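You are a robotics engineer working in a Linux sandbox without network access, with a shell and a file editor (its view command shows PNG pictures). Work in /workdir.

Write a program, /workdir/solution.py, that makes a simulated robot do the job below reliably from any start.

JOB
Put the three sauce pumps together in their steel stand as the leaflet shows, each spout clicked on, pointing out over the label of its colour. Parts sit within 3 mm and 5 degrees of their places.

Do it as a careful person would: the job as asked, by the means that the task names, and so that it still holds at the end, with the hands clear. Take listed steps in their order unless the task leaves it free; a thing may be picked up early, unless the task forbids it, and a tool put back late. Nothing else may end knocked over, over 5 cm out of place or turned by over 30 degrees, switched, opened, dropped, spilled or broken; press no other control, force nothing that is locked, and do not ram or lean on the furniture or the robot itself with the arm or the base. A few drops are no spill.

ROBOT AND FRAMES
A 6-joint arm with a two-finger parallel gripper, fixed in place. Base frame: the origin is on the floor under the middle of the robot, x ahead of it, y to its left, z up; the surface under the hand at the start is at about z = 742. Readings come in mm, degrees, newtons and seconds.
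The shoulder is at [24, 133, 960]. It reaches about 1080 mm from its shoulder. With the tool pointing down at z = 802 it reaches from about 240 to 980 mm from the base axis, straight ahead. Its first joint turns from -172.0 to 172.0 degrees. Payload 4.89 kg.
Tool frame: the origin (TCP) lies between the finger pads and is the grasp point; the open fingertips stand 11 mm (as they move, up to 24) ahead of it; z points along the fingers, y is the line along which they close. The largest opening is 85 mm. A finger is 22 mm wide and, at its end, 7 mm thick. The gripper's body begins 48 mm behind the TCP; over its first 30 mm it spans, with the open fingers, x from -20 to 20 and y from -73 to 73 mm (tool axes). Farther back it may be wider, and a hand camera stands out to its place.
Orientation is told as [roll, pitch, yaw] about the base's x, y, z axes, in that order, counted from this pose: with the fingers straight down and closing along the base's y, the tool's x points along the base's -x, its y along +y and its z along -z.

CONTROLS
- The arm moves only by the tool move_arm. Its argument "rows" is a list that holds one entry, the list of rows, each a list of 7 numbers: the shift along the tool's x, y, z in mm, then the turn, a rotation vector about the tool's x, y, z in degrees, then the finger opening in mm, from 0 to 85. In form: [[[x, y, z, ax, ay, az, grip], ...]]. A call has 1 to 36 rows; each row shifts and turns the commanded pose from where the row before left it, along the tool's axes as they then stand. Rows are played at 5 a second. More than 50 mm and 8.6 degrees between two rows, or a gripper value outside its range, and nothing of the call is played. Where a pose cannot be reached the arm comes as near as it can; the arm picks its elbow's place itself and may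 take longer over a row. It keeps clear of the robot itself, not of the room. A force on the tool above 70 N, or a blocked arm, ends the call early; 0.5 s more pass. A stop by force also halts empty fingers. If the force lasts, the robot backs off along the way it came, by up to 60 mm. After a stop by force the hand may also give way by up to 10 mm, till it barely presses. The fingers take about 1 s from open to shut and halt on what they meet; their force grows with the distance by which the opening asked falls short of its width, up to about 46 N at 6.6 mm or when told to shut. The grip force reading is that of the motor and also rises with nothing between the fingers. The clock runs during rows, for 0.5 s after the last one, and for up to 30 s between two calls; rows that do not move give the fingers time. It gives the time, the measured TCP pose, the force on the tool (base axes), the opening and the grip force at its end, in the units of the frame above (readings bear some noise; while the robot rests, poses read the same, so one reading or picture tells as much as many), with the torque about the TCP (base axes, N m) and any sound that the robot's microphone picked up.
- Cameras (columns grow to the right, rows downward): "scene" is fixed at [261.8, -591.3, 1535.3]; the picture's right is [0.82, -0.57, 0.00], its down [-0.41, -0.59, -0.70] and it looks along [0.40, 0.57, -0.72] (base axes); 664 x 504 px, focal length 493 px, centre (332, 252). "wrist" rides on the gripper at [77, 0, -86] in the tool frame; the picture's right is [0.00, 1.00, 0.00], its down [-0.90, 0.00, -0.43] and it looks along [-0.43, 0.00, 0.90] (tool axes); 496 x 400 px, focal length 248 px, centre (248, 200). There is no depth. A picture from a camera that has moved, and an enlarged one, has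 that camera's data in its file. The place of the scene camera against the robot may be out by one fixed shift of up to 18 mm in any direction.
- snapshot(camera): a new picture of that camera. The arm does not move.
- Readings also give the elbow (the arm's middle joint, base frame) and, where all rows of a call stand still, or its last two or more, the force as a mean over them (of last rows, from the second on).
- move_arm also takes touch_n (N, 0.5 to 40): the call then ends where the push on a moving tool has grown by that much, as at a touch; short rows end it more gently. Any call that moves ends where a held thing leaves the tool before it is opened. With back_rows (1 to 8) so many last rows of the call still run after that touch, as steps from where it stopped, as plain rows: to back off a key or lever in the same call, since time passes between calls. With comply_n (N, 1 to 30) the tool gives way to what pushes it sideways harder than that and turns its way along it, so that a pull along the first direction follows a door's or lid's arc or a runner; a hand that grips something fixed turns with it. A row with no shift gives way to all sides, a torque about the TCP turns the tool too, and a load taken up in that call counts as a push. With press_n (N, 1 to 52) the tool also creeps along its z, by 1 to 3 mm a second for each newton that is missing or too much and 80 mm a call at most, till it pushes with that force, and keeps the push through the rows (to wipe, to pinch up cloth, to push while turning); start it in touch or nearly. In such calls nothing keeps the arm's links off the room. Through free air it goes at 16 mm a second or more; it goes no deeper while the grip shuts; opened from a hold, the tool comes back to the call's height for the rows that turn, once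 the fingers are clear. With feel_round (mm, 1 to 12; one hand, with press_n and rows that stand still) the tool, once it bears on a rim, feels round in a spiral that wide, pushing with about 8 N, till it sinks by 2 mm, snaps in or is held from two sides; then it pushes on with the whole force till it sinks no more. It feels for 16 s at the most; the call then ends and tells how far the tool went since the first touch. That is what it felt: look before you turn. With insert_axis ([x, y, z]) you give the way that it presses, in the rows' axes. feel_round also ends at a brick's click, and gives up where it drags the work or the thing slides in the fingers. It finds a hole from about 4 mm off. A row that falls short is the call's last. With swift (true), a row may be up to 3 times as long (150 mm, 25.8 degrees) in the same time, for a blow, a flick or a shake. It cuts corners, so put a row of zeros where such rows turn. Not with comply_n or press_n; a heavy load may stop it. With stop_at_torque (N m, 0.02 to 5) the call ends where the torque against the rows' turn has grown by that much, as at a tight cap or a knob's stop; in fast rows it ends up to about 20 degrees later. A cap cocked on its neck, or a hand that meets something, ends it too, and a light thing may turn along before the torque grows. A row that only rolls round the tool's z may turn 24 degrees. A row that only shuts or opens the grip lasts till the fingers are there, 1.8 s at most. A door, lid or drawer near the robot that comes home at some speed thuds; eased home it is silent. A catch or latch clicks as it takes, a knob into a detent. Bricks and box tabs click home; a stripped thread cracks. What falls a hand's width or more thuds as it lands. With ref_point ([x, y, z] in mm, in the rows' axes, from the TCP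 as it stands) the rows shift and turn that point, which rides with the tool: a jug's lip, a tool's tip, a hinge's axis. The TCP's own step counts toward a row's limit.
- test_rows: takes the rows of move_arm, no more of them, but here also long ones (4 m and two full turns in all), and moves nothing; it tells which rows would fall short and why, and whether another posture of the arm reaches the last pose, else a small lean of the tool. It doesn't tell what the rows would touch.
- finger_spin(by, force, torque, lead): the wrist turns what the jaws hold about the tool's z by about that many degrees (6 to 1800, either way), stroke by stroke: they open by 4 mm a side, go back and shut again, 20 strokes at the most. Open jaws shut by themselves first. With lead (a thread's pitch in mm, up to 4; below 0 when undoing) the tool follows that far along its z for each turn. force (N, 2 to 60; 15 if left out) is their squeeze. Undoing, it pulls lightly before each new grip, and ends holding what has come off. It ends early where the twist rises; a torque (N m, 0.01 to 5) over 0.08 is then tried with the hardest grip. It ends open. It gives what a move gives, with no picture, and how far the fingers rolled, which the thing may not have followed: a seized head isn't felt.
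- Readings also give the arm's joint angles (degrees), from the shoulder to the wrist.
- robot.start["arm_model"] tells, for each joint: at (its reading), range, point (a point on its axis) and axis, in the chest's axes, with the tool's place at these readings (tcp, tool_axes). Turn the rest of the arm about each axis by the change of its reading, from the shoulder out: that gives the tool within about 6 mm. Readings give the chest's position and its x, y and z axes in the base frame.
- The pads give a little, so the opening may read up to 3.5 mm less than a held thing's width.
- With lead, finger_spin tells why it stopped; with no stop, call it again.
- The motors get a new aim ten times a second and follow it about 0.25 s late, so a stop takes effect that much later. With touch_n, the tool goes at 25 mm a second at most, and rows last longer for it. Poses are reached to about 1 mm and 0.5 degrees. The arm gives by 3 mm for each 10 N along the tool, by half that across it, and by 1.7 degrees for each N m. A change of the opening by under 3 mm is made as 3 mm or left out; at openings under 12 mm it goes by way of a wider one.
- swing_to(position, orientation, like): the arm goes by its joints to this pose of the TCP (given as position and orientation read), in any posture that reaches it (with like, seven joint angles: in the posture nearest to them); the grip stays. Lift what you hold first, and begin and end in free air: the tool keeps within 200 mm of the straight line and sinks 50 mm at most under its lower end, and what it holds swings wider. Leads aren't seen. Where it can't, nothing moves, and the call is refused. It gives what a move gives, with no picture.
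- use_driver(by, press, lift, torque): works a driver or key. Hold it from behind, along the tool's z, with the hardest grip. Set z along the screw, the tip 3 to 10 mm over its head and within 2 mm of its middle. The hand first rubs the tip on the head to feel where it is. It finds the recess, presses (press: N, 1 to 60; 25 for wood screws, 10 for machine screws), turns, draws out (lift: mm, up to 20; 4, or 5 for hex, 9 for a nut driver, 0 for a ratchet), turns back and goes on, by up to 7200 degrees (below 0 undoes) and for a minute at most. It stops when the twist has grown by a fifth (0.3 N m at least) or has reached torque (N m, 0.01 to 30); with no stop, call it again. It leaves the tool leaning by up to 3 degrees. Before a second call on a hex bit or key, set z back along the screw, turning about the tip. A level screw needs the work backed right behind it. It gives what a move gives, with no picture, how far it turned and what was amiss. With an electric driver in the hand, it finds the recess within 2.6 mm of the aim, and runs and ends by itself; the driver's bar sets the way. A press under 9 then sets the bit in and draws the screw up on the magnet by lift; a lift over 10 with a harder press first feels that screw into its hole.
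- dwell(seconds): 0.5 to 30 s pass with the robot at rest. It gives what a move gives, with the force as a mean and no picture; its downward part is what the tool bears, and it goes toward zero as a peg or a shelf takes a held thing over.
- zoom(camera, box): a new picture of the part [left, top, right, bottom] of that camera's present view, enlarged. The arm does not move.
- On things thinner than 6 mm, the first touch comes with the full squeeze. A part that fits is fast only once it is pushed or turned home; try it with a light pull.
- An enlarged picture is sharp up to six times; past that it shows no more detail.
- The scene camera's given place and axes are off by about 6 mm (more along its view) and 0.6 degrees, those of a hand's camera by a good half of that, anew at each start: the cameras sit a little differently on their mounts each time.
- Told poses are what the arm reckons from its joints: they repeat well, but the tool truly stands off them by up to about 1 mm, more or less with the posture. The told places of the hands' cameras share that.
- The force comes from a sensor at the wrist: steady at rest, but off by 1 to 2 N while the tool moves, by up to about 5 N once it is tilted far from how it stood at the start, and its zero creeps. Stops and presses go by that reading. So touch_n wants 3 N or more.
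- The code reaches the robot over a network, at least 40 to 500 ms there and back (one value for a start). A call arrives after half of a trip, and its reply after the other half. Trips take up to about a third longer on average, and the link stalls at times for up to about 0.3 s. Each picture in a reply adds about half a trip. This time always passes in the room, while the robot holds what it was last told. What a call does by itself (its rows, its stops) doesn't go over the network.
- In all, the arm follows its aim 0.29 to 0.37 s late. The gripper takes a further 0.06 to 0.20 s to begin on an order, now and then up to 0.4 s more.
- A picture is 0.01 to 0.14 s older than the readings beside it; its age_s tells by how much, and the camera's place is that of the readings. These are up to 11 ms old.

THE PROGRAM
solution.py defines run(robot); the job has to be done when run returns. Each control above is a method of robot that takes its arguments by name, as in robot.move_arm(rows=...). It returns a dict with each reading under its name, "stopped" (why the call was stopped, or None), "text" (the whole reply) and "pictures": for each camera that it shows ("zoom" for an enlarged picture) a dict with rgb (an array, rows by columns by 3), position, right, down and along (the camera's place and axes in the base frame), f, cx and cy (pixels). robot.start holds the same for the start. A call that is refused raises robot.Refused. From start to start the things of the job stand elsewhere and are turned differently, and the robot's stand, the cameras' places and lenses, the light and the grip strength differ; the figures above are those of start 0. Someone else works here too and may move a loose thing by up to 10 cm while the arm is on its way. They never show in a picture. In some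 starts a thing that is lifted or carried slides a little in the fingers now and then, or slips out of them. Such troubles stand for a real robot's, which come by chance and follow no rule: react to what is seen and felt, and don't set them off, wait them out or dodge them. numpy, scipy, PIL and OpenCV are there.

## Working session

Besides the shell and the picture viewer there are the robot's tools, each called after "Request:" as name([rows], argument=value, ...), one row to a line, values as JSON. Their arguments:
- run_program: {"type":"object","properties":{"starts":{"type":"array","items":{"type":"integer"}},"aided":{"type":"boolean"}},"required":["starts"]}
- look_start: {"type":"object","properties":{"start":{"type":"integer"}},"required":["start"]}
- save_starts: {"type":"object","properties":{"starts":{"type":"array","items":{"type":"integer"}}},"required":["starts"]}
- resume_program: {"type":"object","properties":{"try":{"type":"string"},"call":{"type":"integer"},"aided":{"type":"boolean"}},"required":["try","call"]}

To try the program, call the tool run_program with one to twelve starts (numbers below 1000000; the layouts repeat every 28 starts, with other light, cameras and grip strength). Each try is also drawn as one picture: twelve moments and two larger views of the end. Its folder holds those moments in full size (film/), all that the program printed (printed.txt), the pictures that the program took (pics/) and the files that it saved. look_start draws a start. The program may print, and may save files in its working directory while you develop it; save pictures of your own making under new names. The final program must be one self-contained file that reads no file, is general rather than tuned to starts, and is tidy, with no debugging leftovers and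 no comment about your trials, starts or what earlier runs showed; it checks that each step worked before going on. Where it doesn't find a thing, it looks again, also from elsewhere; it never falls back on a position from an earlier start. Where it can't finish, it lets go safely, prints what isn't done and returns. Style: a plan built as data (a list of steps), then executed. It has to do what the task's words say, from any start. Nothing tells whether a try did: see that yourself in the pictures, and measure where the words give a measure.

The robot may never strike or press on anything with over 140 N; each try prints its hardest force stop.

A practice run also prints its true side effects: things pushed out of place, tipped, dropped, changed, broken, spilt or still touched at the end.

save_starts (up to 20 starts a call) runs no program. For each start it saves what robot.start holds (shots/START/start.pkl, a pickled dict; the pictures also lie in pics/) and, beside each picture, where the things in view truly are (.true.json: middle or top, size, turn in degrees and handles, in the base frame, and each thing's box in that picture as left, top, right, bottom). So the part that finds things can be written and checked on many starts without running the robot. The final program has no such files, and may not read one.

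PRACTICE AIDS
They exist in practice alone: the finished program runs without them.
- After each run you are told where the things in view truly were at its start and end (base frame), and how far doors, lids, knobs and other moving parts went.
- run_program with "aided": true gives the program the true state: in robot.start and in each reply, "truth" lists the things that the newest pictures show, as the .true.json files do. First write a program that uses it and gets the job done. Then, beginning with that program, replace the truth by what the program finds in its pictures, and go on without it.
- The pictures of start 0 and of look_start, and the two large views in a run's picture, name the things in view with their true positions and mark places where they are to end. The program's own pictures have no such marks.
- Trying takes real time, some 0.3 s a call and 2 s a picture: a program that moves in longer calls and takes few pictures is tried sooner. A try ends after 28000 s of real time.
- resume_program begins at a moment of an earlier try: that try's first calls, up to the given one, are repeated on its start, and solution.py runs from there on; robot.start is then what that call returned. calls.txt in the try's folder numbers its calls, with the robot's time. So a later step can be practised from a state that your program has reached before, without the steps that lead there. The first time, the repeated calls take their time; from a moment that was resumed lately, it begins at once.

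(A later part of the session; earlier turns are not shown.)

```bash
cd /workdir && cat src/e_bench.py
```

```text
# ---------------------------------------------------------------- the bench

TABLE = Shape([box(-1500, 1500, -1500, 1500, -50, 0, shows=False)], mesh=3000), pose(z=TABLE_Z)
CLUTTER = Shape([box(-420, 370, -560, 550, 0, 115, shows=False)], mesh=50)
FAINT, LIKELY, SURE, CERTAIN = 0.2, 0.33, 0.4, 0.55
PERCHES = (3, 14, 30, 50, 100)
DRAINED = {BARREL: -31, PLUNGER: 31}


def level(T):
    """The pose on the table under T, turned as T is."""
    return pose(*T[:2, 3], TABLE_Z, yaw=heading(T[:, 0]))


def apart(A, B, kind):
    """How far two poses of a thing differ, in mm and degrees, up to its symmetry."""
    D = inv(A) @ B
    spin = abs(wrap(heading(D[:, 0]), kind.period)) if kind.period else 0.0
    return norm(apply(D, kind.shape.centre) - kind.shape.centre), max(tilt(D), spin)


def best_first(things, doubt=lambda thing: 0):
    """Fits in the order of their scores; one that is askew has to be clearly better."""
    return sorted(things, key=lambda t: 0.06 * t.askew + doubt(t) - t.score)


class Bench:
    """What stands where, and the looking that keeps it up to date."""

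    def __init__(self, arm):
        self.arm, self.mat, self.fixed, self.labels = arm, None, [], []
        self.stand, self.drainer, self.bars = Thing(STAND), Thing(DRAINER), Thing(BARS, lost=False)
        self.loose = [Thing(kind, colour=colour if kind is SPOUT else "") for kind in STACK for colour in HUES]
        self.stacks = [[] for _ in BAYS]
        self.overview, self.sweeps = [], itertools.cycle([(0, 400), (45, 350), (-60, 380)])

    @property
    def things(self):
        return [self.stand, self.drainer, *self.loose, *sum(self.stacks, [])]

    def bodies(self, *without):
        """Everything that is known to stand about, but for some things and the held part."""
        return self.fixed + [t.body for t in (*self.things, self.bars)
                             if t.T is not None and t not in (*without, self.arm.held)]

    def seat(self, kind, bay):
        """The pose that a part is to have in a bay."""
        T = self.stand.T @ pose(BAYS[bay])
        for below in STACK[:STACK.index(kind) + 1]:
            T = T @ below.seat
        return T

    def seats(self, kind):
        """The seats that are ready for a part of this kind."""
        return [self.seat(kind, bay) for bay, stack in enumerate(self.stacks)
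                if kind in STACK and len(stack) == STACK.index(kind)]

    def travel(self, goal):
        """Go to a tool pose by a clear way; tells whether there is one."""
        arm = self.arm
        load = (arm.held.kind.shape, arm.hold.H) if arm.held else None
        way = route(arm.T, goal, round(arm.opening), [TABLE, *self.bodies()], load)
        if way and not arm.move(*way):
            raise Trouble("the arm was stopped on its way")
        return bool(way)

    def view(self, point, distance, yaw=None, slants=(10, 25, 40, 55)):
        """A list with the wrist picture of a point, from the first place that the arm can get to."""
        yaw = heading(point) - 12 if yaw is None else yaw
        for farther, aside, slant in itertools.product((0, 60, 120), (0, 30, -30), slants):
            T = looking_at(point, distance + farther, yaw + aside, slant)
            if room_for(T, round(self.arm.opening), self.bodies()) >= ROOMY - 1 and self.travel(T):
                return [self.arm.picture()]
        return []

    def views(self, point, distance):
        """Pictures from three sides in which a point shows well clear of the fingers."""
        return [picture for yaw in heading(point) + np.array([-12, 58, -82])
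                for picture in self.view(point + apply(pose(yaw=yaw), [0.2 * distance, 0, 0]), distance, yaw,
                                         (30, 15, 42, 55))]

    def sweep(self):
        """Pictures of the whole bench, each time from other places."""
        shift, distance = next(self.sweeps)
        spots = [(-150, y) for y in (-300, -80, 140, 340)] + [(130, y) for y in (350, 140, -100, -330)]
        return [picture for x, y in spots
                for picture in self.view(apply(self.mat, [x + shift, y + shift, 0]), distance)]

    def find_room(self):
        """Find the mat, and with it the walls. All on the bench counts as an obstacle for now."""
        arm, pictures = self.arm, [self.arm.scene()]
        for turn in (-30, 60, -30):
            self.mat = find_mat(pictures)
            if self.mat is not None:
                self.fixed = [(ROOM, self.mat), *[(LEAFLET.shape, self.mat @ pose(174, y)) for y in (-160, 100)],
                              (CLUTTER, self.mat)]
                return
            arm.move(pose(z=30, yaw=turn) @ arm.T, touch_n=10)
            pictures += [arm.scene(), arm.picture()]
        raise Trouble("the mat isn't to be seen")

    def find_stand(self):
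        """Find the stand and read its labels; the wrist camera is calibrated on it."""
        self.stand.lost, self.overview = True, self.sweep()
        mat = find_mat(self.overview)
        self.mat = self.bars.T = self.mat if mat is None else level(mat)
        self.fixed = [(ROOM, self.mat), (LEAFLET.shape, find_leaflet(self.overview, self.mat)), (CLUTTER, self.mat)]
        self.discover([STAND], self.overview, least=FAINT)
        if self.stand.lost:
            raise Trouble("the stand isn't to be seen")
        close = []
        for turn, slants in ((90, (38, 28)), (180, (12, 25)), (270, (38, 28)), (0, (12, 25))):
            close += self.view(self.stand.centre, 290, heading(self.stand.T[:, 0]) + turn, slants)
        mount, T, score = calibrate(close, self.stand.T)
        dbg("   stand", round(self.stand.score, 2), round(score, 2), len(close), np.round(untwist(mount), 1))
        if len(close) < 2 or score < 0.58:
            raise Trouble("the stand isn't to be made out")
        self.arm.white = white_point(self.overview)
        self.overview += close
        for picture in self.overview:
            picture.T, picture.white = picture.told @ mount, self.arm.white
        labels = read_labels(self.overview, T)
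        if not labels:
            raise Trouble("the labels can't be read")
        self.arm.mount, (self.stand.T, self.labels) = mount, labels

    def find_parts(self):
        """Find the loose parts; from then on the arm may come down among them."""
        for again in (False, True, True):
            if any(t.lost for t in self.things):
                pictures = self.sweep() if again else self.overview
                self.discover([DRAINER], pictures)
                self.discover(STACK, pictures)
                dbg("   parts", [(t.name, round(float(t.score), 2)) for t in self.things])
        self.fixed = self.fixed[:2]

    def examine(self, thing, T, pictures, askew=False, fitter=fit):
        """A thing of this one's kind as it fits the pictures near the pose T."""
        others = self.bodies(thing, *[t for t in self.things if t.lost or t.kind is DRAINER])
        frame = pose(*apply(T, thing.kind.shape.centre * [1, 1, askew or tilt(T) > 45]))
        slack = [4, 4, 6, 8, 8, 8] if askew else [4, 4, 0.15, 0.5, 0.5, 6]
        T, score = fitter(thing.kind.shape, T, pictures, slack, others, frame,
                          reach=(4, 3, 2, 1.2, 0.8) if self.labels else (6, 4, 3))
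        return Thing(thing.kind, T, score, painted(thing.kind, T, pictures, others), askew=askew)

    def vacant(self, kind, T, askew=False):
        """Whether such a thing can be there, on this bench and in no other thing's place."""
        centre = apply(T, kind.shape.centre)
        there = apply(inv(self.mat), centre)[:2]
        things = [t for t in self.things if not t.lost and kind is not STAND] + [self.bars] * (not askew)
        return ((there > BENCH_LOW) & (there < BENCH_HIGH)).all() and all(
            shape.gap(apply(inv(at), [centre]))[0] > 4 for shape, at in self.fixed[:2] + [t.body for t in things])

    def credible(self, new):
        """Whether a fit is at a free seat, or else on a vacant place where something bears it."""
        if any(apart(seat, new.T, new.kind)[0] < 25 for seat in self.seats(new.kind)):
            return True
        bearers = [TABLE] + [t.body for t in (*self.things, self.bars) if not t.lost]
        return (self.vacant(new.kind, new.T, new.askew) and clearance([new.body], [TABLE, *self.fixed]) > -8
                and clearance([(new.kind.shape, raised(new.T, -8))], bearers) < 0)

    def area(self, near, reach):
        """The middle and the half sizes of the table round a point, or of the whole bench."""
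        if near is None:
            return self.mat @ pose(*(BENCH_LOW + BENCH_HIGH) / 2), (BENCH_HIGH - BENCH_LOW) / 2
        return pose(*near[:2], TABLE_Z), (reach, reach)

    def guesses(self, kind, rest, pictures, near, reach, height=None):
        """Likely poses of a thing that rests so on the table; or, askew, so much above it."""
        area, size = self.area(near, reach)
        cell = 4.0 if kind is STAND else 2.0 if height is None else 3.0
        spots = itertools.islice(spot(kind, rest, pictures, raised(area, height or 0), size, cell), 150)
        for T in itertools.islice((T for T in spots if self.vacant(kind, T, height is not None)
                                   and painted(kind, T, pictures) is not None), 6 if height is None else 2):
            yield T
            if rest.period == 360 and kind is not SPOUT and height is None:
                yield nudged(T, pose(*apply(T, kind.shape.centre)), [0, 0, 0, 0, 0, 180])

    def flat_fits(self, thing, rests, pictures, near, reach):
        """Fits of a thing in the drainer or on the table; those that lie on their side get a second look."""
        kind = thing.kind
        starts = [T for rest in rests for T in self.guesses(kind, rest, pictures, near, reach)]
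        if kind in DRAINED and not self.drainer.lost:
            holes = [self.drainer.T @ pose(DRAINED[kind], y, 4) for y in (-62, 0, 62)]
            starts += [T for T in holes if self.vacant(kind, T)]
        found = [self.examine(thing, T, pictures) for T in starts]
        lying = best_first(t for t in found if abs(tilt(t.T) - 90) < 45 and t.score > FAINT / 2)
        return found + [self.examine(thing, t.T, pictures, fitter=best_fit) for t in lying[:4]]

    def discover(self, kinds, pictures, near=None, least=LIKELY):
        """Look in pictures for lost things of these kinds that rest as usual, near a point or anywhere."""
        lost = [t for t in self.things if t.lost and t.kind in kinds]
        found = [new for kind, thing in {t.kind: t for t in lost}.items()
                 for new in self.flat_fits(thing, [r for r in kind.rests if r.usual], pictures, near, 140)]
        for new in best_first(found):
            like = [t for t in lost if t.lost and t.kind is new.kind and t.colour == new.colour]
            if like and new.score > least and self.vacant(new.kind, new.T):
                thing = min(like, key=lambda t: 1e3 if t.T is None else norm(t.centre - new.centre))
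                self.put(thing, new.T)
                thing.score, thing.askew = new.score, False

    def sightings(self, thing, pictures, near, reach):
        """Fits of a thing that may lie anyhow, also on top of others or leaning on them; the best first."""
        def ranked():
            return best_first((t for t in found if t.colour == thing.colour and self.credible(t)
                               and (near is None or abs(t.centre - near)[:2].max() < reach + 30)), thing.doubt)

        kind, rests = thing.kind, [rest for rest in thing.kind.rests if not rest.tips]
        found = self.flat_fits(thing, rests, pictures, near, reach)
        if kind in STACK and not any(t.score - thing.doubt(t) > CERTAIN for t in ranked()):
            ways = [*itertools.product(rests, PERCHES), *itertools.product(leanings(kind), [0])]
            starts = [T for rest, height in ways for T in self.guesses(kind, rest, pictures, near, reach, height)]
            found += [self.examine(thing, T, pictures, True) for T in starts + self.seats(kind)]
            found += [self.examine(thing, t.T, pictures, True, best_fit) for t in ranked()[:3]]
        return ranked()

    def search(self, thing, pictures, near=None):
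        """Look in pictures for a lost thing that may lie anyhow; the likeliest places are checked from close by."""
        checked, found = [], []
        for guess in self.sightings(thing, pictures, near, 220):
            if len(checked) == 3 or any(t.score - thing.doubt(t) > CERTAIN for t in found):
                break
            if guess.score > FAINT and all(norm(guess.centre - c) > 50 for c in checked):
                checked.append(guess.centre)
                close = self.views(guess.centre, 130 + 1.5 * thing.kind.shape.radius)
                found += self.sightings(thing, close, guess.centre, 40)[:1] if close else []
                dbg("SEARCH", thing.name, np.round(guess.centre), round(guess.score, 2), *[(np.round(new.centre), round(tilt(new.T)), round(float(new.score), 2), new.askew) for new in found[-1:]])
        for new in best_first(found, thing.doubt)[:1]:
            if new.score - thing.doubt(new) > SURE:
                self.put(thing, new.T)
                thing.askew = new.askew
                thing.sighted.append(new.T)

    def put(self, thing, T):
        """Note a thing's new pose; what is in the stand goes along with it."""
        if thing is self.stand and self.labels:
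            T = min(T, T @ pose(yaw=180), key=lambda A: -A[:, 0] @ thing.T[:, 0])
            for part in sum(self.stacks, []):
                part.T = T @ inv(thing.T) @ part.T
        thing.T, thing.lost = T, False

    def refresh(self, picture, *without):
        """Check the things that a picture shows well; gives those that are gone from it."""
        gone = []
        for thing in [self.stand, self.drainer, *self.loose]:
            if thing.lost or thing in without or norm(thing.centre - picture.T[:3, 3]) > 380:
                continue
            if picture.share(*thing.body, self.bodies(thing, self.drainer)) > 0.7:
                new = self.examine(thing, thing.T, [picture], thing.askew)
                if new.score < FAINT:
                    new = self.examine(thing, thing.T, [picture], thing.askew, best_fit)
                if new.score < FAINT:
                    dbg("GONE", thing.name, round(new.score, 2))
                    thing.lost = True
                    gone.append(thing)
                elif new.score > SURE and (thing is not self.stand or apart(thing.T, new.T, STAND)[0] > 2):
                    self.put(thing, new.T)
        return gone

    def find_near(self, thing, pictures=()):
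        """Look for a lost thing round its last place: in the pictures at hand, then from three sides."""
        near = np.r_[thing.centre[:2], TABLE_Z + 30]
        if pictures:
            self.discover([thing.kind], pictures, near, SURE)
        if thing.lost:
            pictures = self.views(near, 340)
            if pictures:
                self.search(thing, pictures, near)

    def find(self, thing):
        """Look for a lost thing round its last place, and then all over the bench."""
        if thing.T is not None:
            self.find_near(thing)
        for _ in range(2):
            if thing.lost:
                self.search(thing, self.sweep())
        if thing.lost:
            raise Trouble(f"a {thing.name} isn't to be seen")
```

```bash
cd /workdir && cat src/f_grips.py src/h_plan.py
```

```text
# ---------------------------------------------------------------- choosing grips

STAND_OFF, LIFT, HOVER = 70.0, 35.0, 22.0
REGRIP = 500.0


@dataclass(eq=False)
class Hold:
    """How a part lies in the fingers: H is its pose in the tool's frame."""
    H: np.ndarray
    grip: Grip
    cost: float

    @property
    def open(self):
        return round(self.grip.width + 14)


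@dataclass(eq=False)
class Place:
    """Where a part lies or is to be put, the thing that bears it, how deep it goes in, and whether it tips there."""
    T: np.ndarray
    support: Thing = None
    entry: float = 0.0
    cost: float = 0.0
    tips: bool = False


@lru_cache(maxsize=None)
def holds(kind):
    """The ways of holding a part, up to its symmetry."""
    found = []
    for grip in kind.grips:
        tip = fingertip(grip.width)
        for turn, lean in itertools.product(grip.turns, grip.leans):
            tool = grip.at @ pose(yaw=turn) @ pose(pitch=-lean) @ DOWN @ pose(z=grip.depth - tip)
            tool = raised(tool, max(0, grip.floor - apply(tool, [[11, 0, tip], [-11, 0, tip]])[:, 2].min()))
            hold = Hold(inv(tool), grip, grip.cost + grip.seats * abs(lean) * (0.6 if lean > 0 else 0.9))
            if clearance([(hand_shape(hold.open), tool)], [(kind.walls or kind.shape, pose())]) > 0.5:
                found.append(hold)
    return found


def alike(kind, T):
    """The poses in which a part lies just as at T."""
    return [T @ pose(yaw=yaw) for yaw in range(0, 360, int(kind.period) or 15)]


def turned_like(kind, T, model):
    """The pose in which a part lies just as at T, turned as nearly as can be like model."""
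    spin = heading((inv(T) @ model)[:, 0])
    return T @ pose(yaw=spin - (wrap(spin, kind.period) if kind.period else 0))


def strain(tool):
    """How awkward a tool pose is for the arm."""
    arm = posture(tool)
    if arm is None or abs(arm.roll) > 162:
        return np.inf
    return 0.08 * abs(arm.roll) + max(0, arm.span - 785) + 0.3 * tilt(tool @ DOWN) + 100 * abs(tool[2, 1])


def access(tool, opening, rise, obstacles, beneath):
    """The cost of taking the hand to a tool pose, and from there back or up by rise."""
    poses = [tool, tool @ pose(z=-STAND_OFF), tool @ pose(z=-STAND_OFF / 2), raised(tool, rise)]
    cost, room = max(map(strain, poses)), ROOMY
    if cost == np.inf or clearance([(hand_shape(opening), tool)], beneath) < 1:
        return np.inf
    for T in poses:
        room = min(room, room_for(T, opening, obstacles))
        if room < 2:
            return np.inf
    return cost + 0.25 * (ROOMY - room) ** 2


def cheapest(options, rough, exact):
    """The least exact cost and its option, trying the options in the order of a lower bound."""
    best, choice = np.inf, None
    for bound, option in sorted(((rough(o), o) for o in options), key=lambda pair: pair[0]):
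        if bound >= best - 3:
            break
        cost = exact(option)
        if cost < best:
            best, choice = cost, option
    return best, choice


class Transfer:
    """The ways of taking a part from where it lies to a goal."""

    def __init__(self, bench, part, goal):
        self.bench, self.part, self.kind, self.goal = bench, part, part.kind, goal
        seated = norm((part.T - goal.T)[:2, 3]) < 10
        self.here = Place(part.T, goal.support, goal.entry) if seated else Place(part.T)
        self.amid = [bench.bars] if part.askew and clearance([part.body], [bench.bars.body]) < 5 else []

    def cost(self, place, hold, T):
        """The cost of having the hand on the part while that has the pose T at a place."""
        beneath = [TABLE] + ([place.support.body] if place.support else [])
        obstacles = self.bench.bodies(self.part, place.support, *self.amid * (place is self.here))
        return access(T @ inv(hold.H), hold.open, max(LIFT, place.entry + HOVER), obstacles, beneath)

    def at(self, place, hold):
        """The least cost of having the hand on the part at a place, and the part's pose then."""
        return cheapest(alike(self.kind, place.T), lambda T: strain(T @ inv(hold.H)),
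                        lambda T: self.cost(place, hold, T))

    def direct(self):
        """The cost and the hold of the best single move to the goal."""
        def rough(hold):
            return hold.cost + sum(min(strain(T @ inv(hold.H)) for T in alike(self.kind, place.T))
                                   for place in (self.here, self.goal))

        def exact(hold):
            taking = self.at(self.here, hold)[0]
            return taking if taking == np.inf else hold.cost + taking + self.at(self.goal, hold)[0]

        return cheapest([hold for hold in holds(self.kind) if hold.grip.seats], rough, exact)

    def stopovers(self):
        """For each of a few free spots on the table, the ways in which the part can be set down there."""
        points = apply(self.bench.mat, list(itertools.product(range(-330, 121, 30), range(-350, 421, 35), [8])))
        room = np.min([shape.gap(apply(inv(T), points)) for shape, T in self.bench.bodies(self.part)], axis=0)
        reach = norm((points - SHOULDER)[:, :2], axis=1)
        rank = 4 * np.minimum(room, 150) - 2 * np.maximum(abs(reach - 560) - 120, 0)
        rank -= 0.2 * norm(points - self.part.centre, axis=1)
        spots = []
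        for k in np.argsort(-rank):
            if room[k] > self.kind.shape.radius + 10 and all(norm(points[k] - p) > 80 for p in spots):
                spots.append(points[k])
        return [[Place(raised(self.kind.resting(rest, yaw, x, y), TABLE_Z), cost=REGRIP + rest.cost, tips=rest.tips)
                 for rest in self.kind.rests if rest.cost < np.inf for yaw in range(0, int(rest.period) or 1, 30)]
                for x, y, _ in spots[:4]]

    def first_move(self):
        """The hold and the place of the next move: to the goal, or to where the part can be regripped."""
        hold = self.direct()[1]
        if hold:
            return hold, self.goal
        options = holds(self.kind)
        gripping = np.array([hold.cost for hold in options])
        taking = gripping + [self.at(self.here, hold)[0] for hold in options]
        seating = np.array([self.at(self.goal, hold)[0] if hold.grip.seats else np.inf for hold in options])
        for stops in self.stopovers() if taking.min() < np.inf else ():
            there = np.array([[np.inf if stop.tips and hold.grip.seats else self.at(stop, hold)[0]
                               for hold in options] for stop in stops])
            onward, tips = seating, [stop.tips for stop in stops]
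            for _ in range(3):
                from_stop = np.where(tips, REGRIP, (there + gripping + onward).min(1)) + [stop.cost for stop in stops]
                onward = np.minimum(seating, (there + from_stop[:, None]).min(0))
            total = taking + there + from_stop[:, None]
            if total.min() < np.inf:
                s, h = np.unravel_index(np.argmin(total), total.shape)
                return options[h], stops[s]
        return None, None

    def taking(self, T):
        """The least cost of gripping the part, if it lay at T."""
        return cheapest(holds(self.kind), lambda h: h.cost, lambda h: h.cost + self.at(Place(T), h)[0])[0]


# ---------------------------------------------------------------- dragging

KERB = Shape([Solid(165, 390, 15, -50, 50)], spacing=500, mesh=500)


def drag_holds(part):
    """Ways of dragging a fallen pot: the opening, the tool's pose, and the sense in which that turns it.

    One fingertip presses on its top near a corner; the other reaches down beside it and pushes it round.
    """
    shape, ahead = part.kind.shape, heading(part.T[:, np.argmin(abs(part.T[2, :3]))])
    for side, sense, lean in itertools.product((0, 90, 180, 270), SIDES, (0, *both_ways(18, 34))):
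        frame = pose(*part.centre, yaw=ahead + side)
        depth, width, _ = apply(inv(frame) @ part.T, shape.corners).max(0)
        plumb = apply(frame, [[depth - 19, sense * (22 - width), z] for z in range(60, 0, -1)])
        top = plumb[np.argmax(shape.gap(apply(inv(part.T), plumb)) < 0.5)]
        opening = round(1.5 * width - 10)
        slope = sense * np.degrees(np.arcsin(17 / opening))
        fingertip_corner = pose(11 * np.sign(lean), -sense * opening / 2, fingertip(opening))
        for skew in range(12, 50, 4):
            tool = (pose(*top, yaw=ahead + side - sense * skew) @ pose(roll=-slope) @ pose(pitch=-lean) @ DOWN
                    @ inv(fingertip_corner))
            if clearance([(hand_shape(opening), raised(tool, 5))], [part.body]) > 3:
                yield opening, tool, sense
                break


def plan_drag(bench, part):
    """The drag that does most to make a fallen pot grippable, or None.

    Gives the opening, the tool's poses on the way, and the pose that the pot is to have then.
    """
    transfer, shape, bodies = Transfer(bench, part, Place(part.T)), part.kind.shape, bench.bodies(part)
    fences = [(body, min(room - 1.5, 3)) for body in [*bodies, (KERB, bench.mat)]
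              if (room := clearance([part.body], [body])) > -6 or body[0] is not KERB]

    def way_to_go(T):
        centre = apply(T, shape.centre)
        return (abs(wrap(heading(T[:, 2]) - heading(SHOULDER - centre))) + 0.2 * abs(norm(centre - SHOULDER) - 600)
                - 0.5 * clearance([(shape, T)], bodies, 60))

    @lru_cache(maxsize=None)
    def way(x, y, turn):
        """The motions that shift the pot by x, y and then turn it, or None where something is in the way."""
        if turn:
            before = way(x, y, turn - np.sign(turn) * 15)
            motions = [pose(*part.centre + [x, y, 0], yaw=turn) @ pose(*-part.centre)]
        else:
            before, motions = [], [pose(*shift) for shift in np.linspace(0, [x, y], int(np.hypot(x, y) / 20) + 2)[1:]]
        clear = before is not None and all(clearance([(shape, M @ part.T)], [body], 4) > least
                                           for M in motions for body, least in fences)
        return before + motions if clear else None

    def cost(move):
        T = way(*move)[-1] @ part.T
        left, effort = way_to_go(T), 0.1 * np.hypot(*move[:2]) + 0.2 * abs(move[2])
        return effort + min(transfer.taking(T), REGRIP + 3 * left if left < way_to_go(part.T) - 10 else np.inf)

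    shifts = (0, *both_ways(20, 45, 80, 125))
    costs = {move: cost(move) for move in itertools.product(shifts, shifts, range(-120, 121, 30)) if way(*move)}
    starts = sorted((h for h in drag_holds(part) if access(h[1], h[0], LIFT, bodies, [TABLE]) < np.inf),
                    key=lambda h: strain(h[1]))
    for move in sorted((m for m in costs if costs[m] < np.inf), key=costs.get):
        for opening, tool, sense in starts:
            poses = [tool] + [M @ tool for M in way(*move)]
            if (sense * move[2] >= 0 and max(map(strain, poses)) < np.inf
                    and access(poses[-1], opening, LIFT, bodies, [TABLE]) < np.inf
                    and all(room_for(T, opening, bodies) > 2 for T in poses)):
                return opening, poses, way(*move)[-1] @ part.T
    return None


# ---------------------------------------------------------------- the plan

@dataclass
class Step:
    """What is to be done, and the action that does it and checks it.

    Stages are taken in their order; the order within a stage is free.
    """
    stage: str
    what: str
    action: Callable
    arguments: tuple = ()


def make_plan(worker):
    bench, bays = worker.bench, range(len(BAYS))
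    return [Step("room", "find the bench", bench.find_room),
            Step("stand", "find the stand and read its labels", bench.find_stand),
            Step("parts", "find the parts", bench.find_parts),
            *(Step(kind.name, f"fit the {kind.name} of pump {bay + 1}", worker.fit_part, (kind, bay))
              for kind in STACK for bay in bays),
            *(Step("check", f"look over pump {bay + 1}", worker.fit_part, (SPOUT, bay)) for bay in bays)]


def carry_out(step, worker):
    """Try a step a few times, each time from an empty hand; tells whether it got done."""
    for _ in range(3):
        try:
            step.action(*step.arguments)
            return True
        except Trouble as trouble:
            print(f"Trouble ({step.what}): {trouble}.")
            worker.recover()
    return False


def execute(plan, worker):
    """Work through a plan, coming back once to what failed in a stage; gives the steps left undone."""
    left = list(plan)
    for _, stage in itertools.groupby(plan, key=lambda step: step.stage):
        steps = list(stage)
        for step in steps * 2:
            if step in left and carry_out(step, worker):
                left.remove(step)
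        if any(step in left for step in steps):
            break
    return left


def run(robot):
    worker = Worker(robot)
    left = execute(make_plan(worker), worker)
    left += execute([Step("end", "take the hand away", worker.withdraw)], worker)
    print("Not done: " + "; ".join(step.what for step in left) + "." if left else "All three pumps are together.")
```

```bash
cd /workdir && cat src/g_work.py
```

```text
# ---------------------------------------------------------------- handling parts

JIGGLES = ((0, -1, 8), (1, 0, -8), (0, 1, 15), (-1, 0, -15), (0, -1.5, 22), (0, 1.5, -22))


class Worker:
    """Takes parts to their places, and sees that they sit there."""

    def __init__(self, robot):
        self.arm = Arm(robot)
        self.bench = Bench(self.arm)
        self.chosen = {}

    def place_of(self, kind, bay):
        bench = self.bench
        return Place(bench.seat(kind, bay), [bench.stand, *bench.stacks[bay]][STACK.index(kind)], kind.entry)

    def choose(self, kind, bay):
        """The part that was begun with for this bay, else the one that is easiest to take there."""
        bench = self.bench
        if (kind, bay) not in self.chosen:
            parts = [t for t in bench.loose if t.kind is kind and t.colour in ("", bench.labels[bay])
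                     and t not in self.chosen.values()]
            goal = self.place_of(kind, bay)
            self.chosen[kind, bay] = min(parts, key=lambda t: (t.lost, t.lost or Transfer(bench, t, goal).direct()[0]))
        if self.chosen[kind, bay].lost:
            bench.find(self.chosen[kind, bay])
        return self.chosen[kind, bay]

    def approach(self, part, goal):
        """Bring the open hand over a part that is seen to be there; gives the hold and the next place."""
        arm, bench = self.arm, self.bench
        for attempt in range(5):
            transfer = Transfer(bench, part, goal())
            hold, place = transfer.first_move()
            if hold is None:
                raise Stuck(f"there is no way to grip the {part.name}")
            part.T = before = transfer.at(transfer.here, hold)[1]
            arm.grip = hold.open
            if not bench.travel(part.T @ inv(hold.H) @ pose(z=-STAND_OFF)):
                raise Trouble(f"there is no way to the {part.name}")
            picture = arm.picture()
            gone = bench.refresh(picture, part)
            new = bench.examine(part, part.T, [picture], part.askew, best_fit)
            dbg("   look", part.name, round(new.score, 2), np.round(untwist(inv(part.T) @ new.T), 1))
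            if new.score > LIKELY and new.colour not in (None, part.colour):
                for spout in bench.loose:
                    spout.lost |= spout.colour in (new.colour, part.colour)
            elif new.score > LIKELY:
                part.T = turned_like(part.kind, new.T, before)
            else:
                dbg("MOVED", part.name, round(new.score, 2))
                part.lost = True
                gone.append(part)
            for thing in gone:
                bench.find_near(thing, [] if attempt else [picture])
            if part.lost:
                bench.find(part)
            elif not gone and max(apart(before, part.T, part.kind)) < 6:
                if transfer.cost(transfer.here, hold, part.T) < np.inf:
                    return hold, place
        raise Trouble(f"the {part.name} doesn't stay where it is seen")

    def drag(self, part, opening, poses, goal):
        """Drag a part over the table under a fingertip, and find it again."""
        arm = self.arm
        arm.grip = opening
        if not self.bench.travel(poses[0] @ pose(z=-STAND_OFF)):
            raise Trouble(f"there is no way to the {part.name}")
        part.lost = True
        arm.move(raised(poses[0], 10), step=10, touch_n=6)
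        arm.move(raised(poses[0], -6), step=3, touch_n=4)
        height = (arm.T - poses[0])[2, 3]
        if abs(height) < 5 and arm.move(*[raised(T, height - 5) for T in poses], step=10, touch_n=20):
            part.T = goal
        dbg("DRAGGED", round(height, 1), np.round(apply(goal, part.kind.shape.centre)), round(heading(goal[:, 2])), arm.force, arm.stopped)
        arm.move(raised(arm.T, 12), step=6)
        arm.move(arm.T @ pose(z=-STAND_OFF), step=15)
        self.bench.find(part)

    def free(self, part):
        """Make a part grippable: drag it to a better place, or else set one of its neighbours aside."""
        bench = self.bench
        dragging = part.kind is POT and tilt(part.T) > 45 and plan_drag(bench, part)
        if dragging:
            return self.drag(part, *dragging)
        gaps = {t: clearance([t.body], [part.body], 200) for t in bench.loose if t is not part and not t.lost}
        for thing in sorted((t for t in gaps if gaps[t] < 200), key=gaps.get):
            for places in Transfer(bench, thing, Place(thing.T)).stopovers()[:1]:
                with contextlib.suppress(Stuck):
                    dbg("ASIDE", thing.name)
                    return self.set_down(self.pick_up(thing, lambda: places[0]))
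        part.lost = True
        raise Trouble(f"the {part.name} can't be got at")

    def grip(self, part, hold):
        """Put the fingers round a part, see that it is still there, and close them."""
        arm = self.arm
        tool = part.T @ inv(hold.H)
        arm.move(tool @ pose(z=-STAND_OFF + 5))
        if not arm.move(tool, step=10, touch_n=6):
            part.lost = True
            raise Trouble(f"the fingers met something at the {part.name}")
        seen = self.bench.examine(part, part.T, [arm.picture()], part.askew)
        dbg("   round", round(seen.score, 2), np.round(untwist(inv(part.T) @ seen.T), 1), end="")
        if seen.score < FAINT or max(apart(part.T, seen.T, part.kind)) > 5:
            part.lost = True
            raise Trouble(f"the {part.name} isn't between the fingers")
        arm.tare = arm.force[2]
        arm.fingers(hold.grip.width - part.kind.squeeze)
        dbg("   grip", arm.opening, np.round(untwist(inv(tool) @ arm.T), 1), arm.force)
        if not -3.6 < arm.opening - hold.grip.width < 2.5:
            part.lost = True
            raise Trouble(f"the fingers didn't close on the {part.name}")
        arm.held, arm.hold, part.sighted = part, Hold(inv(arm.T) @ part.T, hold.grip, hold.cost), []

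    def pick_up(self, part, goal):
        """Lift a part that is bound for the place goal(); gives the place where it is to go first."""
        hold, place = self.approach(part, goal)
        dbg("  ", part.name, np.round(part.centre), "lean", round(tilt(part.T @ inv(hold.H) @ DOWN)))
        self.grip(part, hold)
        if not self.arm.move(raised(self.arm.T, LIFT), step=8, touch_n=15):
            raise Trouble(f"the {part.name} is caught")
        return place

    def release(self):
        arm = self.arm
        arm.held.T, arm.held.askew, arm.held = arm.in_hand, False, None
        arm.fingers(arm.hold.open)
        arm.move(arm.T @ pose(z=-STAND_OFF), step=15)

    def close_up(self, *points):
        return self.arm.picture(np.vstack([apply(self.arm.in_hand, self.arm.held.kind.shape.corners), *points]))

    def measure_hold(self, picture):
        """Find in a picture how the held part lies in the fingers."""
        arm, part = self.arm, self.arm.held
        pads = arm.T @ pose(z=fingertip(arm.opening) - arm.hold.grip.depth)
        T, score = best_fit(part.kind.shape, arm.in_hand, [picture], [3, 1, 3, 1, 3, 4], self.bench.bodies(), pads)
        dbg("SLID " + part.name if abs(change := untwist(inv(pads) @ T @ inv(arm.in_hand) @ pads)).max() > 2.8 else "   hand", round(score, 2), np.round(change, 1))
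        if score < LIKELY:
            raise Trouble(f"the {part.name} isn't to be made out in the fingers")
        arm.hold.H = inv(arm.T) @ T

    def measure_seat(self, picture, bay):
        """Fit the stand and the part that is to bear the held one; gives the pose of its seat."""
        arm, bench, kind = self.arm, self.bench, self.arm.held.kind
        support = self.place_of(kind, bay).support
        for thing in dict.fromkeys([bench.stand, support]):
            others = [(kind.shape, arm.in_hand), *bench.bodies(thing)]
            T, score = fit(thing.kind.shape, thing.T, [picture], [2, 2, 0.02, 0.01, 0.01, 0.3], others,
                           reach=(2.5, 1.8, 1.2, 0.7, 0.5))
            dbg("   support", thing.name, round(score, 2), np.round(untwist(inv(thing.T) @ T), 1)[[0, 1, 5]], end=";")
            if score > LIKELY:
                bench.put(thing, T)
            elif thing is bench.stand and score < FAINT and picture.share(*thing.body, others) > 0.15:
                thing.lost = True
                raise Trouble("the stand has been moved")
        T = self.place_of(kind, bay).T
        if support is not bench.stand:
            T[:2, 3] = (support.T @ kind.seat)[:2, 3]
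        return turned_like(kind, T, arm.in_hand)

    def move_part(self, *poses, **options):
        return self.arm.move(*[T @ inv(self.arm.hold.H) for T in poses], **options)

    def carry(self, place):
        """Bring the held part over a place; gives the pose that it is to have there."""
        arm = self.arm
        _, T = Transfer(self.bench, arm.held, place).at(place, arm.hold)
        if T is None or not self.bench.travel(raised(T, place.entry + HOVER) @ inv(arm.hold.H)):
            raise Trouble(f"there is no way to the place of the {arm.held.name}")
        arm.tare = arm.force[2]
        return T

    def lower(self, force, *poses):
        """Lower the held part through poses till it meets a force."""
        self.move_part(*poses, step=4, touch_n=force)
        self.arm.ease()

    def set_down(self, place):
        T = self.carry(place)
        self.measure_hold(self.close_up())
        self.move_part(raised(T, HOVER))
        self.lower(5, raised(T, -6))
        part = self.arm.held
        self.release()
        if place.tips:
            part.lost = True
            self.bench.find(part)

    def line_up(self, bay):
        """Bring the held part right over its seat; gives its pose there."""
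        arm, kind = self.arm, self.arm.held.kind
        T = self.carry(self.place_of(kind, bay))
        for _ in range(4):
            picture = self.close_up(apply(T, mouth(45, 45, 0, kind.entry)))
            self.measure_hold(picture)
            T = self.measure_seat(picture, bay)
            hover = raised(T, kind.entry + HOVER)
            off = max(apart(hover, arm.in_hand, kind))
            dbg(" off", round(off, 1))
            if off > 10:
                T = self.carry(self.place_of(kind, bay))
                continue
            self.move_part(hover)
            if off < 3:
                return T
        raise Trouble(f"the {arm.held.name} can't be lined up")

    def insert(self, bay):
        """Put the held part into its seat, as far as the grip can push it."""
        arm, kind = self.arm, self.arm.held.kind
        home = min(4.5, 0.36 * kind.entry)
        for _ in range(3):
            T = self.line_up(bay)
            self.lower(8, raised(T, -5))
            short = (arm.in_hand - T)[2, 3]
            dbg("   lower", round(short, 1), arm.force, np.round((arm.in_hand - T)[:2, 3], 1))
            if kind.push and short < kind.entry - 3:
                self.lower(30, raised(T, -9))
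                dbg("   push", round((arm.in_hand - T)[2, 3], 1), arm.force, arm.heard)
                return
            for x, y, spin in JIGGLES:
                if short < home or short > kind.entry - 4:
                    break
                aside = T @ pose(x, y, yaw=spin * (kind.period == 0))
                self.move_part(raised(aside, short + 2.5))
                self.lower(8, raised(aside, short - 6), raised(T @ pose(yaw=spin * (kind.period == 0)), -5))
                short = (arm.in_hand - T)[2, 3]
                dbg("JIGGLE", kind.name, round(short, 1))
            if short < home:
                return
            dbg("SHORT", kind.name, round(short, 1))
            arm.move(raised(arm.T, kind.entry + HOVER - short), step=10)
        self.bench.stand.lost = True
        raise Trouble(f"the {arm.held.name} doesn't go in")

    def centre(self, bay):
        """Shift and turn the held part within its seat's play till it is right at its place."""
        arm, kind = self.arm, self.arm.held.kind
        for _ in range(4):
            now = arm.in_hand
            place = turned_like(kind, self.place_of(kind, bay).T, now)
            shift, spin = (place - now)[:2, 3], heading((inv(now) @ place)[:, 0])
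            dbg("   centre", np.round(shift, 1), round(spin, 1), np.round(arm.force, 1), end="")
            if norm(shift) < 0.6 and abs(spin) < 1 and arm.push < 4:
                break
            self.move_part(pose(*shift, GIVE * max(arm.push - 1, 0)) @ now @ pose(yaw=spin))
        dbg()

    def put_in(self, part, bay):
        """Take a part to its seat, regripping it on the way if need be."""
        for _ in range(7):
            try:
                place = self.pick_up(part, lambda: self.place_of(part.kind, bay))
            except Stuck:
                self.free(part)
                continue
            if place.support:
                self.arm.heard = ""
                self.insert(bay)
                part.clicked = "snap" in self.arm.heard
                self.centre(bay)
                return self.release()
            dbg("STOPOVER", part.name, round(tilt(part.T)), round(tilt(place.T)))
            self.set_down(place)
        raise Trouble(f"the {part.name} can't be gripped so that it goes in")

    def true_up(self, part, bay):
        """Grip a seated part again and centre it."""
        self.grip(part, self.approach(part, lambda: self.place_of(part.kind, bay))[0])
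        try:
            self.measure_hold(self.close_up())
            self.centre(bay)
        finally:
            if self.arm.held:
                self.release()

    def press(self, part, bay):
        """Push a part home with the shut fingertips."""
        arm = self.arm
        top = apply(part.T, [0, 0, part.kind.shape.high[2]])
        home = apply(self.place_of(part.kind, bay).T, [0, 0, part.kind.shape.high[2]])
        tools = [pose(*top, yaw=yaw) @ DOWN @ pose(z=-fingertip(0)) for yaw in ALL_ROUND]
        _, tool = cheapest(tools, strain, lambda T: access(raised(T, home[2] - top[2]), 0, LIFT,
                                                           self.bench.bodies(part), [TABLE]))
        arm.fingers(0)
        if tool is None or not self.bench.travel(raised(tool, 25)):
            raise Trouble(f"there is no way to press the {part.name}")
        arm.heard, arm.tare = "", arm.force[2]
        arm.move(raised(tool, home[2] - top[2] - 15), step=4, touch_n=8)
        dbg("   touch", np.round(untwist(inv(tool) @ arm.T), 1), arm.force, arm.heard)
        arm.play([np.zeros(6)] * 8, press_n=part.kind.push)
        dbg("   press", np.round(untwist(inv(tool) @ arm.T), 1)[:3], arm.force, arm.heard)
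        arm.ease()
        arm.move(raised(tool, home[2] - top[2] + 60), step=15)
        part.T, part.clicked = raised(part.T, home[2] - top[2]), part.clicked or "snap" in arm.heard

    def remedy(self, part, bay, leeway):
        """Look how a part sits; gives what has to be done about it, or None where it sits well."""
        kind, place = part.kind, self.place_of(part.kind, bay).T
        if norm((part.T - place)[:2, 3]) > 10:
            return self.put_in
        pictures, part.T = [], turned_like(kind, part.T, place)
        if norm(self.arm.T[:3, 3] - apply(place, [0, 0, kind.shape.high[2]])) < 110:
            pictures.append(self.arm.picture(apply(place, kind.shape.corners)))
        for closely in (False, True)[not pictures:]:
            if closely:
                pictures += self.bench.view(part.centre, 200, slants=(45, 30))
            starts = [part.T] + [raised(place, z) for z in np.arange(0, kind.entry + 5, 5) if closely]
            slack, others = [2, 2, 3, 1, 1, 4], self.bench.bodies(part)
            T, _ = max((fit(kind.shape, T, pictures, slack, others) for T in starts), key=lambda f: f[1])
            T, score = best_fit(kind.shape, T, pictures, slack, others, T @ pose(z=kind.shape.centre[2]))
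            T = turned_like(kind, T, place)
            x, y, z = apply(inv(place) @ T, kind.shape.centre) - kind.shape.centre
            seated = score > LIKELY and z < 2.5 and tilt(inv(place) @ T) < 2.5
            centred = np.hypot(x, y) < leeway and apart(place, T, kind)[1] < 1.6 * leeway
            dbg("   sits" if seated and centred or not closely else "NOT SITTING", part.name, round(score, 2), np.round([x, y, z], 1), np.round(untwist(inv(place) @ T)[3:], 1))
            if seated and (centred or kind is SPOUT and not part.clicked):
                break
        if score <= LIKELY:
            part.lost = True
            raise Trouble(f"the {part.name} isn't to be seen in its place")
        part.T, part.askew = (T @ pose(z=-z), False) if seated else (T, True)
        if not seated:
            return self.press if kind.push and z < kind.entry - 3 else self.put_in
        if kind is SPOUT and not part.clicked:
            return self.press
        return None if centred else self.true_up

    def fit_part(self, kind, bay):
        """Put a part of this kind in its place in a bay, and go on till it is seen to sit well."""
        if self.bench.stand.lost:
            self.bench.find(self.bench.stand)
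        part, leeway = self.choose(kind, bay), 1.8
        for _ in range(6):
            remedy = self.remedy(part, bay, leeway)
            if remedy is None:
                if part in self.bench.loose:
                    self.bench.loose.remove(part)
                    self.bench.stacks[bay].append(part)
                return
            remedy(part, bay)
            leeway = min(leeway + 0.5 * (remedy == self.true_up), 2.8)
        raise Trouble(f"the {part.name} doesn't sit")

    def put_aside(self):
        """Set the held part down on a free spot, or else on whatever is under it."""
        arm = self.arm
        arm.held.T = arm.in_hand
        transfer = Transfer(self.bench, arm.held, Place(arm.in_hand))
        for places in transfer.stopovers():
            _, place = cheapest(places, lambda p: p.cost, lambda p: p.cost + transfer.at(p, arm.hold)[0])
            if place and self.bench.travel(raised(transfer.at(place, arm.hold)[1], 2 * HOVER) @ inv(arm.hold.H)):
                break
        self.lower(5, raised(arm.in_hand, TABLE_Z - 20 - apply(arm.in_hand, arm.held.kind.shape.corners)[:, 2].min()))
        part = arm.held
        self.release()
        part.lost = True

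    def recover(self):
        """Get the hand empty and clear."""
        arm = self.arm
        for _ in range(3):
            try:
                if arm.held:
                    self.put_aside()
                elif room_for(arm.T, round(arm.opening), [TABLE, *self.bench.bodies()]) < ROOMY - 1:
                    if arm.opening > arm.grip + 1.5:
                        arm.fingers(arm.opening + 12)
                    arm.move(arm.T @ pose(z=-STAND_OFF), step=15)
                return
            except Trouble as trouble:
                print(f"Trouble (free the hand): {trouble}.")

    def withdraw(self):
        """Take the hand up and away from the work."""
        if not any(self.bench.travel(overhead(self.arm.T, TABLE_Z + z, inward))
                   for z in (340, 300, 400) for inward in (60, 0)):
            raise Trouble("there is no way up")
```

```bash
cd /workdir && cat t26.py && echo ------- && cat drops.py && echo ------- && cat wrap.py && echo ------ && cat st.py && echo ----- && cat res.py && nproc && free -g
```

```text
"""offline search test: python t26.py cases.pkl [indices]"""
from t14 import *
import cv2
def pic(p):
    d=dict(p['data'])
    if 'png' in d: d['rgb']=cv2.imdecode(d['png'],1)
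    q=Picture(d,pose(),p['white'],(hand_shape(p['opening']),p['handT'])); q.rgb=d['rgb']; return q
def bench(d):
    b=Bench(FakeArm()); b.mat=b.bars.T=d['mat']; b.fixed=[(ROOM,d['fixed'][0]),(LEAFLET.shape,d['fixed'][1])]; b.labels=['a']
    T=[Thing(K[n],t,colour=c,lost=l) for n,c,t,l,_ in d['things']]
    b.stand,b.drainer,b.loose=T[0],T[1],T[2:]
    for k in STACK:
        for bay in range(3):
            for t in b.loose:
                if t.kind is k and not t.lost and apart(b.seat(k,bay),t.T,k)[0]<8: b.loose.remove(t); b.stacks[bay].append(t)
    return b,[t for t,x in zip(T,d['things']) if x[4]][0]
def true(d,b,th):
    known=[t for t in b.things if t.kind is th.kind and not t.lost]
    return [t for t in d['truth'] if t['name'].split()[-1]==d['kind'] and d['colour'] in t['name'] and all(norm(apply(k.T,MID.get(d['kind'],k.kind.shape.centre))-t['centre'])>12 for k in known)]
if __name__=='__main__':
    S=pickle.load(open(sys.argv[1],'rb'))
    for n in map(int,sys.argv[2:]) if sys.argv[2:] else range(len(S)):
        d=S[n]; b,th=bench(d); P=[pic(p) for p in d['pics']]; t0=time.time()
        r=b.sightings(th,P,d['near'],d['reach']); o=[]
        for t in r:
            if len(o)<3 and all(norm(t.centre-x.centre)>30 for x in o): o.append(t)
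        print(n,d['kind'],d['reach'],'%.0fs'%(time.time()-t0),*[(*np.round(apply(t.T,MID.get(d['kind'],t.kind.shape.centre))).astype(int).tolist(),round(tilt(t.T)),round(float(t.score),2),int(t.askew)) for t in o],'TRUE',*[(*map(int,t['centre']),t['tilt']) for t in true(d,b,th)][-2:],flush=True)
-------
"""dev wrapper: lets parts fall on purpose to practise the recovery; logs search cases"""
import sys; sys.path.insert(0,'/workdir')
import sol, io, contextlib, traceback, pickle, time
from sol import *
from rec import Recorder
import st
CHANCE,NEAR,KINDS=0.7,0.65,STACK
def run(robot):
    rec=robot=Recorder(robot); out=io.StringIO(); rng=np.random.default_rng(int(abs(robot.start['pictures']['scene']['position'][0])*100)+int(time.time())%1000)
    oi=Picture.__init__
    def init(s,data,*a,**k): oi(s,data,*a,**k); s.jpg=cv2.imencode('.png',np.asarray(data['rgb']).astype('uint8'))[1]
    Picture.__init__=init
    op=Arm.picture
    def picture(s,*a):
        p=op(s,*a); p.opening=round(s.opening); return p
    Arm.picture=picture
    pack=lambda p: dict(data=dict(png=p.jpg,position=p.T[:3,3],right=p.T[:3,0],down=p.T[:3,1],along=p.T[:3,2],f=p.f,cx=p.middle[0]+.5,cy=p.middle[1]+.5),handT=p.hand[1],opening=p.opening,white=p.white)
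    def truth(n=7): return list({(t['name'],tuple(np.round(np.array(t['centre'])/8))):t for _,_,r in rec.log[-n:] for t in r.get('truth') or []}.values())
    S=[]
    def case(s,thing,pictures,near,reach,tag):
        S.append(dict(tag=tag,i=len(rec.log)-1,kind=thing.kind.name,colour=thing.colour,pics=[pack(p) for p in pictures],near=near,reach=reach,truth=truth(2*len(pictures)),mat=s.mat,fixed=[t for _,t in s.fixed],things=[(t.kind.name,t.colour,t.T,t.lost,t is thing) for t in s.things]))
    osi=Bench.sightings
    def sightings(s,thing,pictures,near,reach):
        case(s,thing,pictures,near,reach,'search'); return osi(s,thing,pictures,near,reach)
    Bench.sightings=sightings
    oc=Worker.carry; seen=set()
    def carry(w,place):
        arm,b=w.arm,w.bench; part=arm.held
        if part not in seen and place.support and part.kind in KINDS:
            seen.add(part)
            if rng.random()<CHANCE:
                for _ in range(40):
                    if rng.random()<NEAR:
                        c=[t for t in [b.stand,b.drainer,b.drainer,*b.loose] if not t.lost and t is not part and (t.kind is not BARREL or rng.random()<.3)]
                        t=min(rng.choice(c,3),key=lambda t:norm(t.centre-part.centre)); x=apply(t.T,t.kind.shape.hull[rng.integers(len(t.kind.shape.hull))]); x=x+unit((x-t.centre)*[1,1,0])*rng.uniform(0,45)
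                    else: x=part.centre+np.r_[rng.normal(0,50,2),0]
                    if clearance([(part.kind.shape,pose(*x[:2],TABLE_Z+60))],[t.body for s in b.stacks for t in s] or [TABLE])<15: continue
                    c=apply(arm.in_hand,part.kind.shape.centre); x[2]=TABLE_Z+rng.uniform(90,190)
                    T=pose(*x)@twist(np.r_[0,0,0,rng.normal(0,24,2),rng.normal(0,30)])@pose(*-c)@arm.T
                    if room_for(T,85,b.bodies(),(part.kind.shape,arm.hold.H))>ROOMY-1 and b.travel(T):
                        arm.held=None; arm.fingers(min(85,arm.opening+35)); robot.dwell(seconds=1.0)
                        part.T,part.lost=raised(part.kind.resting(part.kind.rests[0],0,*x[:2]+rng.normal(0,30,2)),TABLE_Z),True
                        robot.snapshot(camera='scene')
                        t=min((t for t in truth(3) if part.kind.name in t['name']),key=lambda t:norm((np.array(t['centre'])-x)[:2]),default=None)
                        print('DROP',len(rec.log)-1,part.name,t and (t['centre'],t['tilt'])); raise Trouble('slipped')
        return oc(w,place)
    Worker.carry=carry
    try:
        with contextlib.redirect_stdout(out):
            w=Worker(robot); dead=set()
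            for step in make_plan(w):
                bay=step.arguments[1] if step.arguments else None
                if bay in dead or step.stage=='check': continue
                def again(*a,f=step.action):
                    w.arm.robot.i=len(rec.log)-1; st.dump(w,'state_%03d.pkl'%(len(rec.log)-1)); f(*a)
                if bay is not None: step.action=again
                if not (carry_out(step,w)): print('DEAD',step.what,len(rec.log)-1); dead.add(bay)
    except Exception: out.write('CRASH '+traceback.format_exc()[-700:])
    finally:
        rec.save(); open('out.txt','w').write(out.getvalue()); pickle.dump(S,open('cases.pkl','wb'))
        print('\n'.join(l[:110] for l in out.getvalue().split('\n') if l.startswith(('DEAD','CRASH','  File'))), out.getvalue().count('DROP'),'drops')
-------
import sys; sys.path.insert(0,'/workdir')
import resource, sol, io, contextlib, traceback, json, os
import numpy as np
from rec import Recorder
import judge, inject
def run(robot):
    rec=robot=Recorder(robot); out=io.StringIO()
    robot=inject.wrap(robot)
    try:
        with contextlib.redirect_stdout(out): sol.run(robot)
    except Exception: out.write('CRASH '+traceback.format_exc()[-700:])
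    finally:
        rec.save(); open('out.txt','w').write(out.getvalue())
        print('\n'.join(l[:160] for l in out.getvalue().split('\n') if l and not l.startswith(('  ','[','SLID','JIGGLE','STOPOVER','NOT SITTING')))[-700:]); print(judge.brief(rec.log),resource.getrusage(0).ru_maxrss//1024)
------
"""replay a run until a Trouble text appears; pickle the bench state"""
import sys,pickle,io,contextlib,numpy as np,sol,rec
def dump(w,f):
    b=w.bench
    pickle.dump(dict(call=b.arm.robot.i,mount=b.arm.mount,white=b.arm.white,grip=b.arm.grip,chosen=[(k.name,bay,b.things.index(t)) for (k,bay),t in w.chosen.items()],mat=b.mat,fixed=[T for _,T in b.fixed],labels=b.labels,arm=b.arm.T,
      things=[(t.kind.name,t.T,t.colour,t.lost,t.askew,next((i for i,s in enumerate(b.stacks) if t in s),None)) for t in b.things]),open(f,'wb'))
def restore(f,robot=None):
    d=pickle.load(open(f,'rb'))
    class R:
        start=dict(position=[450,244,1050],orientation=[0,0,0],opening=85.,ft_force=[0,0,0],stopped=None,text='')
    w=sol.Worker(robot or R); w.arm.mount=d['mount']; w.arm.white=d['white']; w.arm.grip=d['grip']; b=w.bench; b.mat=d['mat']; b.labels=d['labels']
    if robot is None: w.arm.T=d['arm']
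    b.bars.T=b.mat; b.fixed=list(zip([sol.ROOM,sol.LEAFLET.shape],d['fixed'])); b.loose=[]
    for n,T,c,l,a,s in d['things']:
        t=sol.Thing(getattr(sol,n.upper()),T,0.5,c,l,a)
        if n=='stand': b.stand=t
        elif n=='drainer': b.drainer=t
        elif s is None: b.loose.append(t)
        else: b.stacks[s].append(t)
    w.chosen={(getattr(sol,k.upper()),bay):b.things[i] for k,bay,i in d['chosen']}
    return w
if __name__=='__main__':
    run,text,out=sys.argv[1:4]
    def carry_out(step,worker):
        for _ in range(3):
            try: step.action(*step.arguments); return True
            except sol.Trouble as t:
                print(t)
                if text in str(t): dump(worker,out); print('call',worker.arm.robot.i); raise SystemExit
                worker.recover()
    sol.carry_out=carry_out; sol.Worker.free=lambda s,p:(_ for _ in ()).throw(sol.Trouble("no way to grip"))
    sol.run(rec.Replay(run))
-----
import sys; sys.path.insert(0,'/workdir')
import sol, io, contextlib, traceback, json, os, glob, pickle
import numpy as np
from rec import Recorder
import judge, inject, st
STAGES=('lid',)
def run(robot):
    rec=robot=Recorder(robot); out=io.StringIO()
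    try:
        with contextlib.redirect_stdout(out):
            f=min(glob.glob('/workdir/tmp/state/*.pkl'),key=lambda f:np.linalg.norm(pickle.load(open(f,'rb'))['arm'][:3,3]-robot.start['position']))
            w=st.restore(f,robot)
            first=inject.first(w) if hasattr(inject,'first') else None
            done=lambda s: len(w.bench.stacks[s.arguments[1]])>sol.STACK.index(s.arguments[0])
            left=sol.execute([s for s in sol.make_plan(w) if s.stage in STAGES and not done(s)],w); print('left',[s.what for s in left])
    except Exception: out.write('CRASH '+traceback.format_exc()[-700:])
    finally:
        rec.save(); open('out.txt','w').write(out.getvalue())
        print('\n'.join(l[:160] for l in out.getvalue().split('\n') if not l.startswith(("[","  ")))[-1800:])
2
               total        used        free      shared  buff/cache   available
Mem:               3           0           3           0           0           3
Swap:              0           0           0
```

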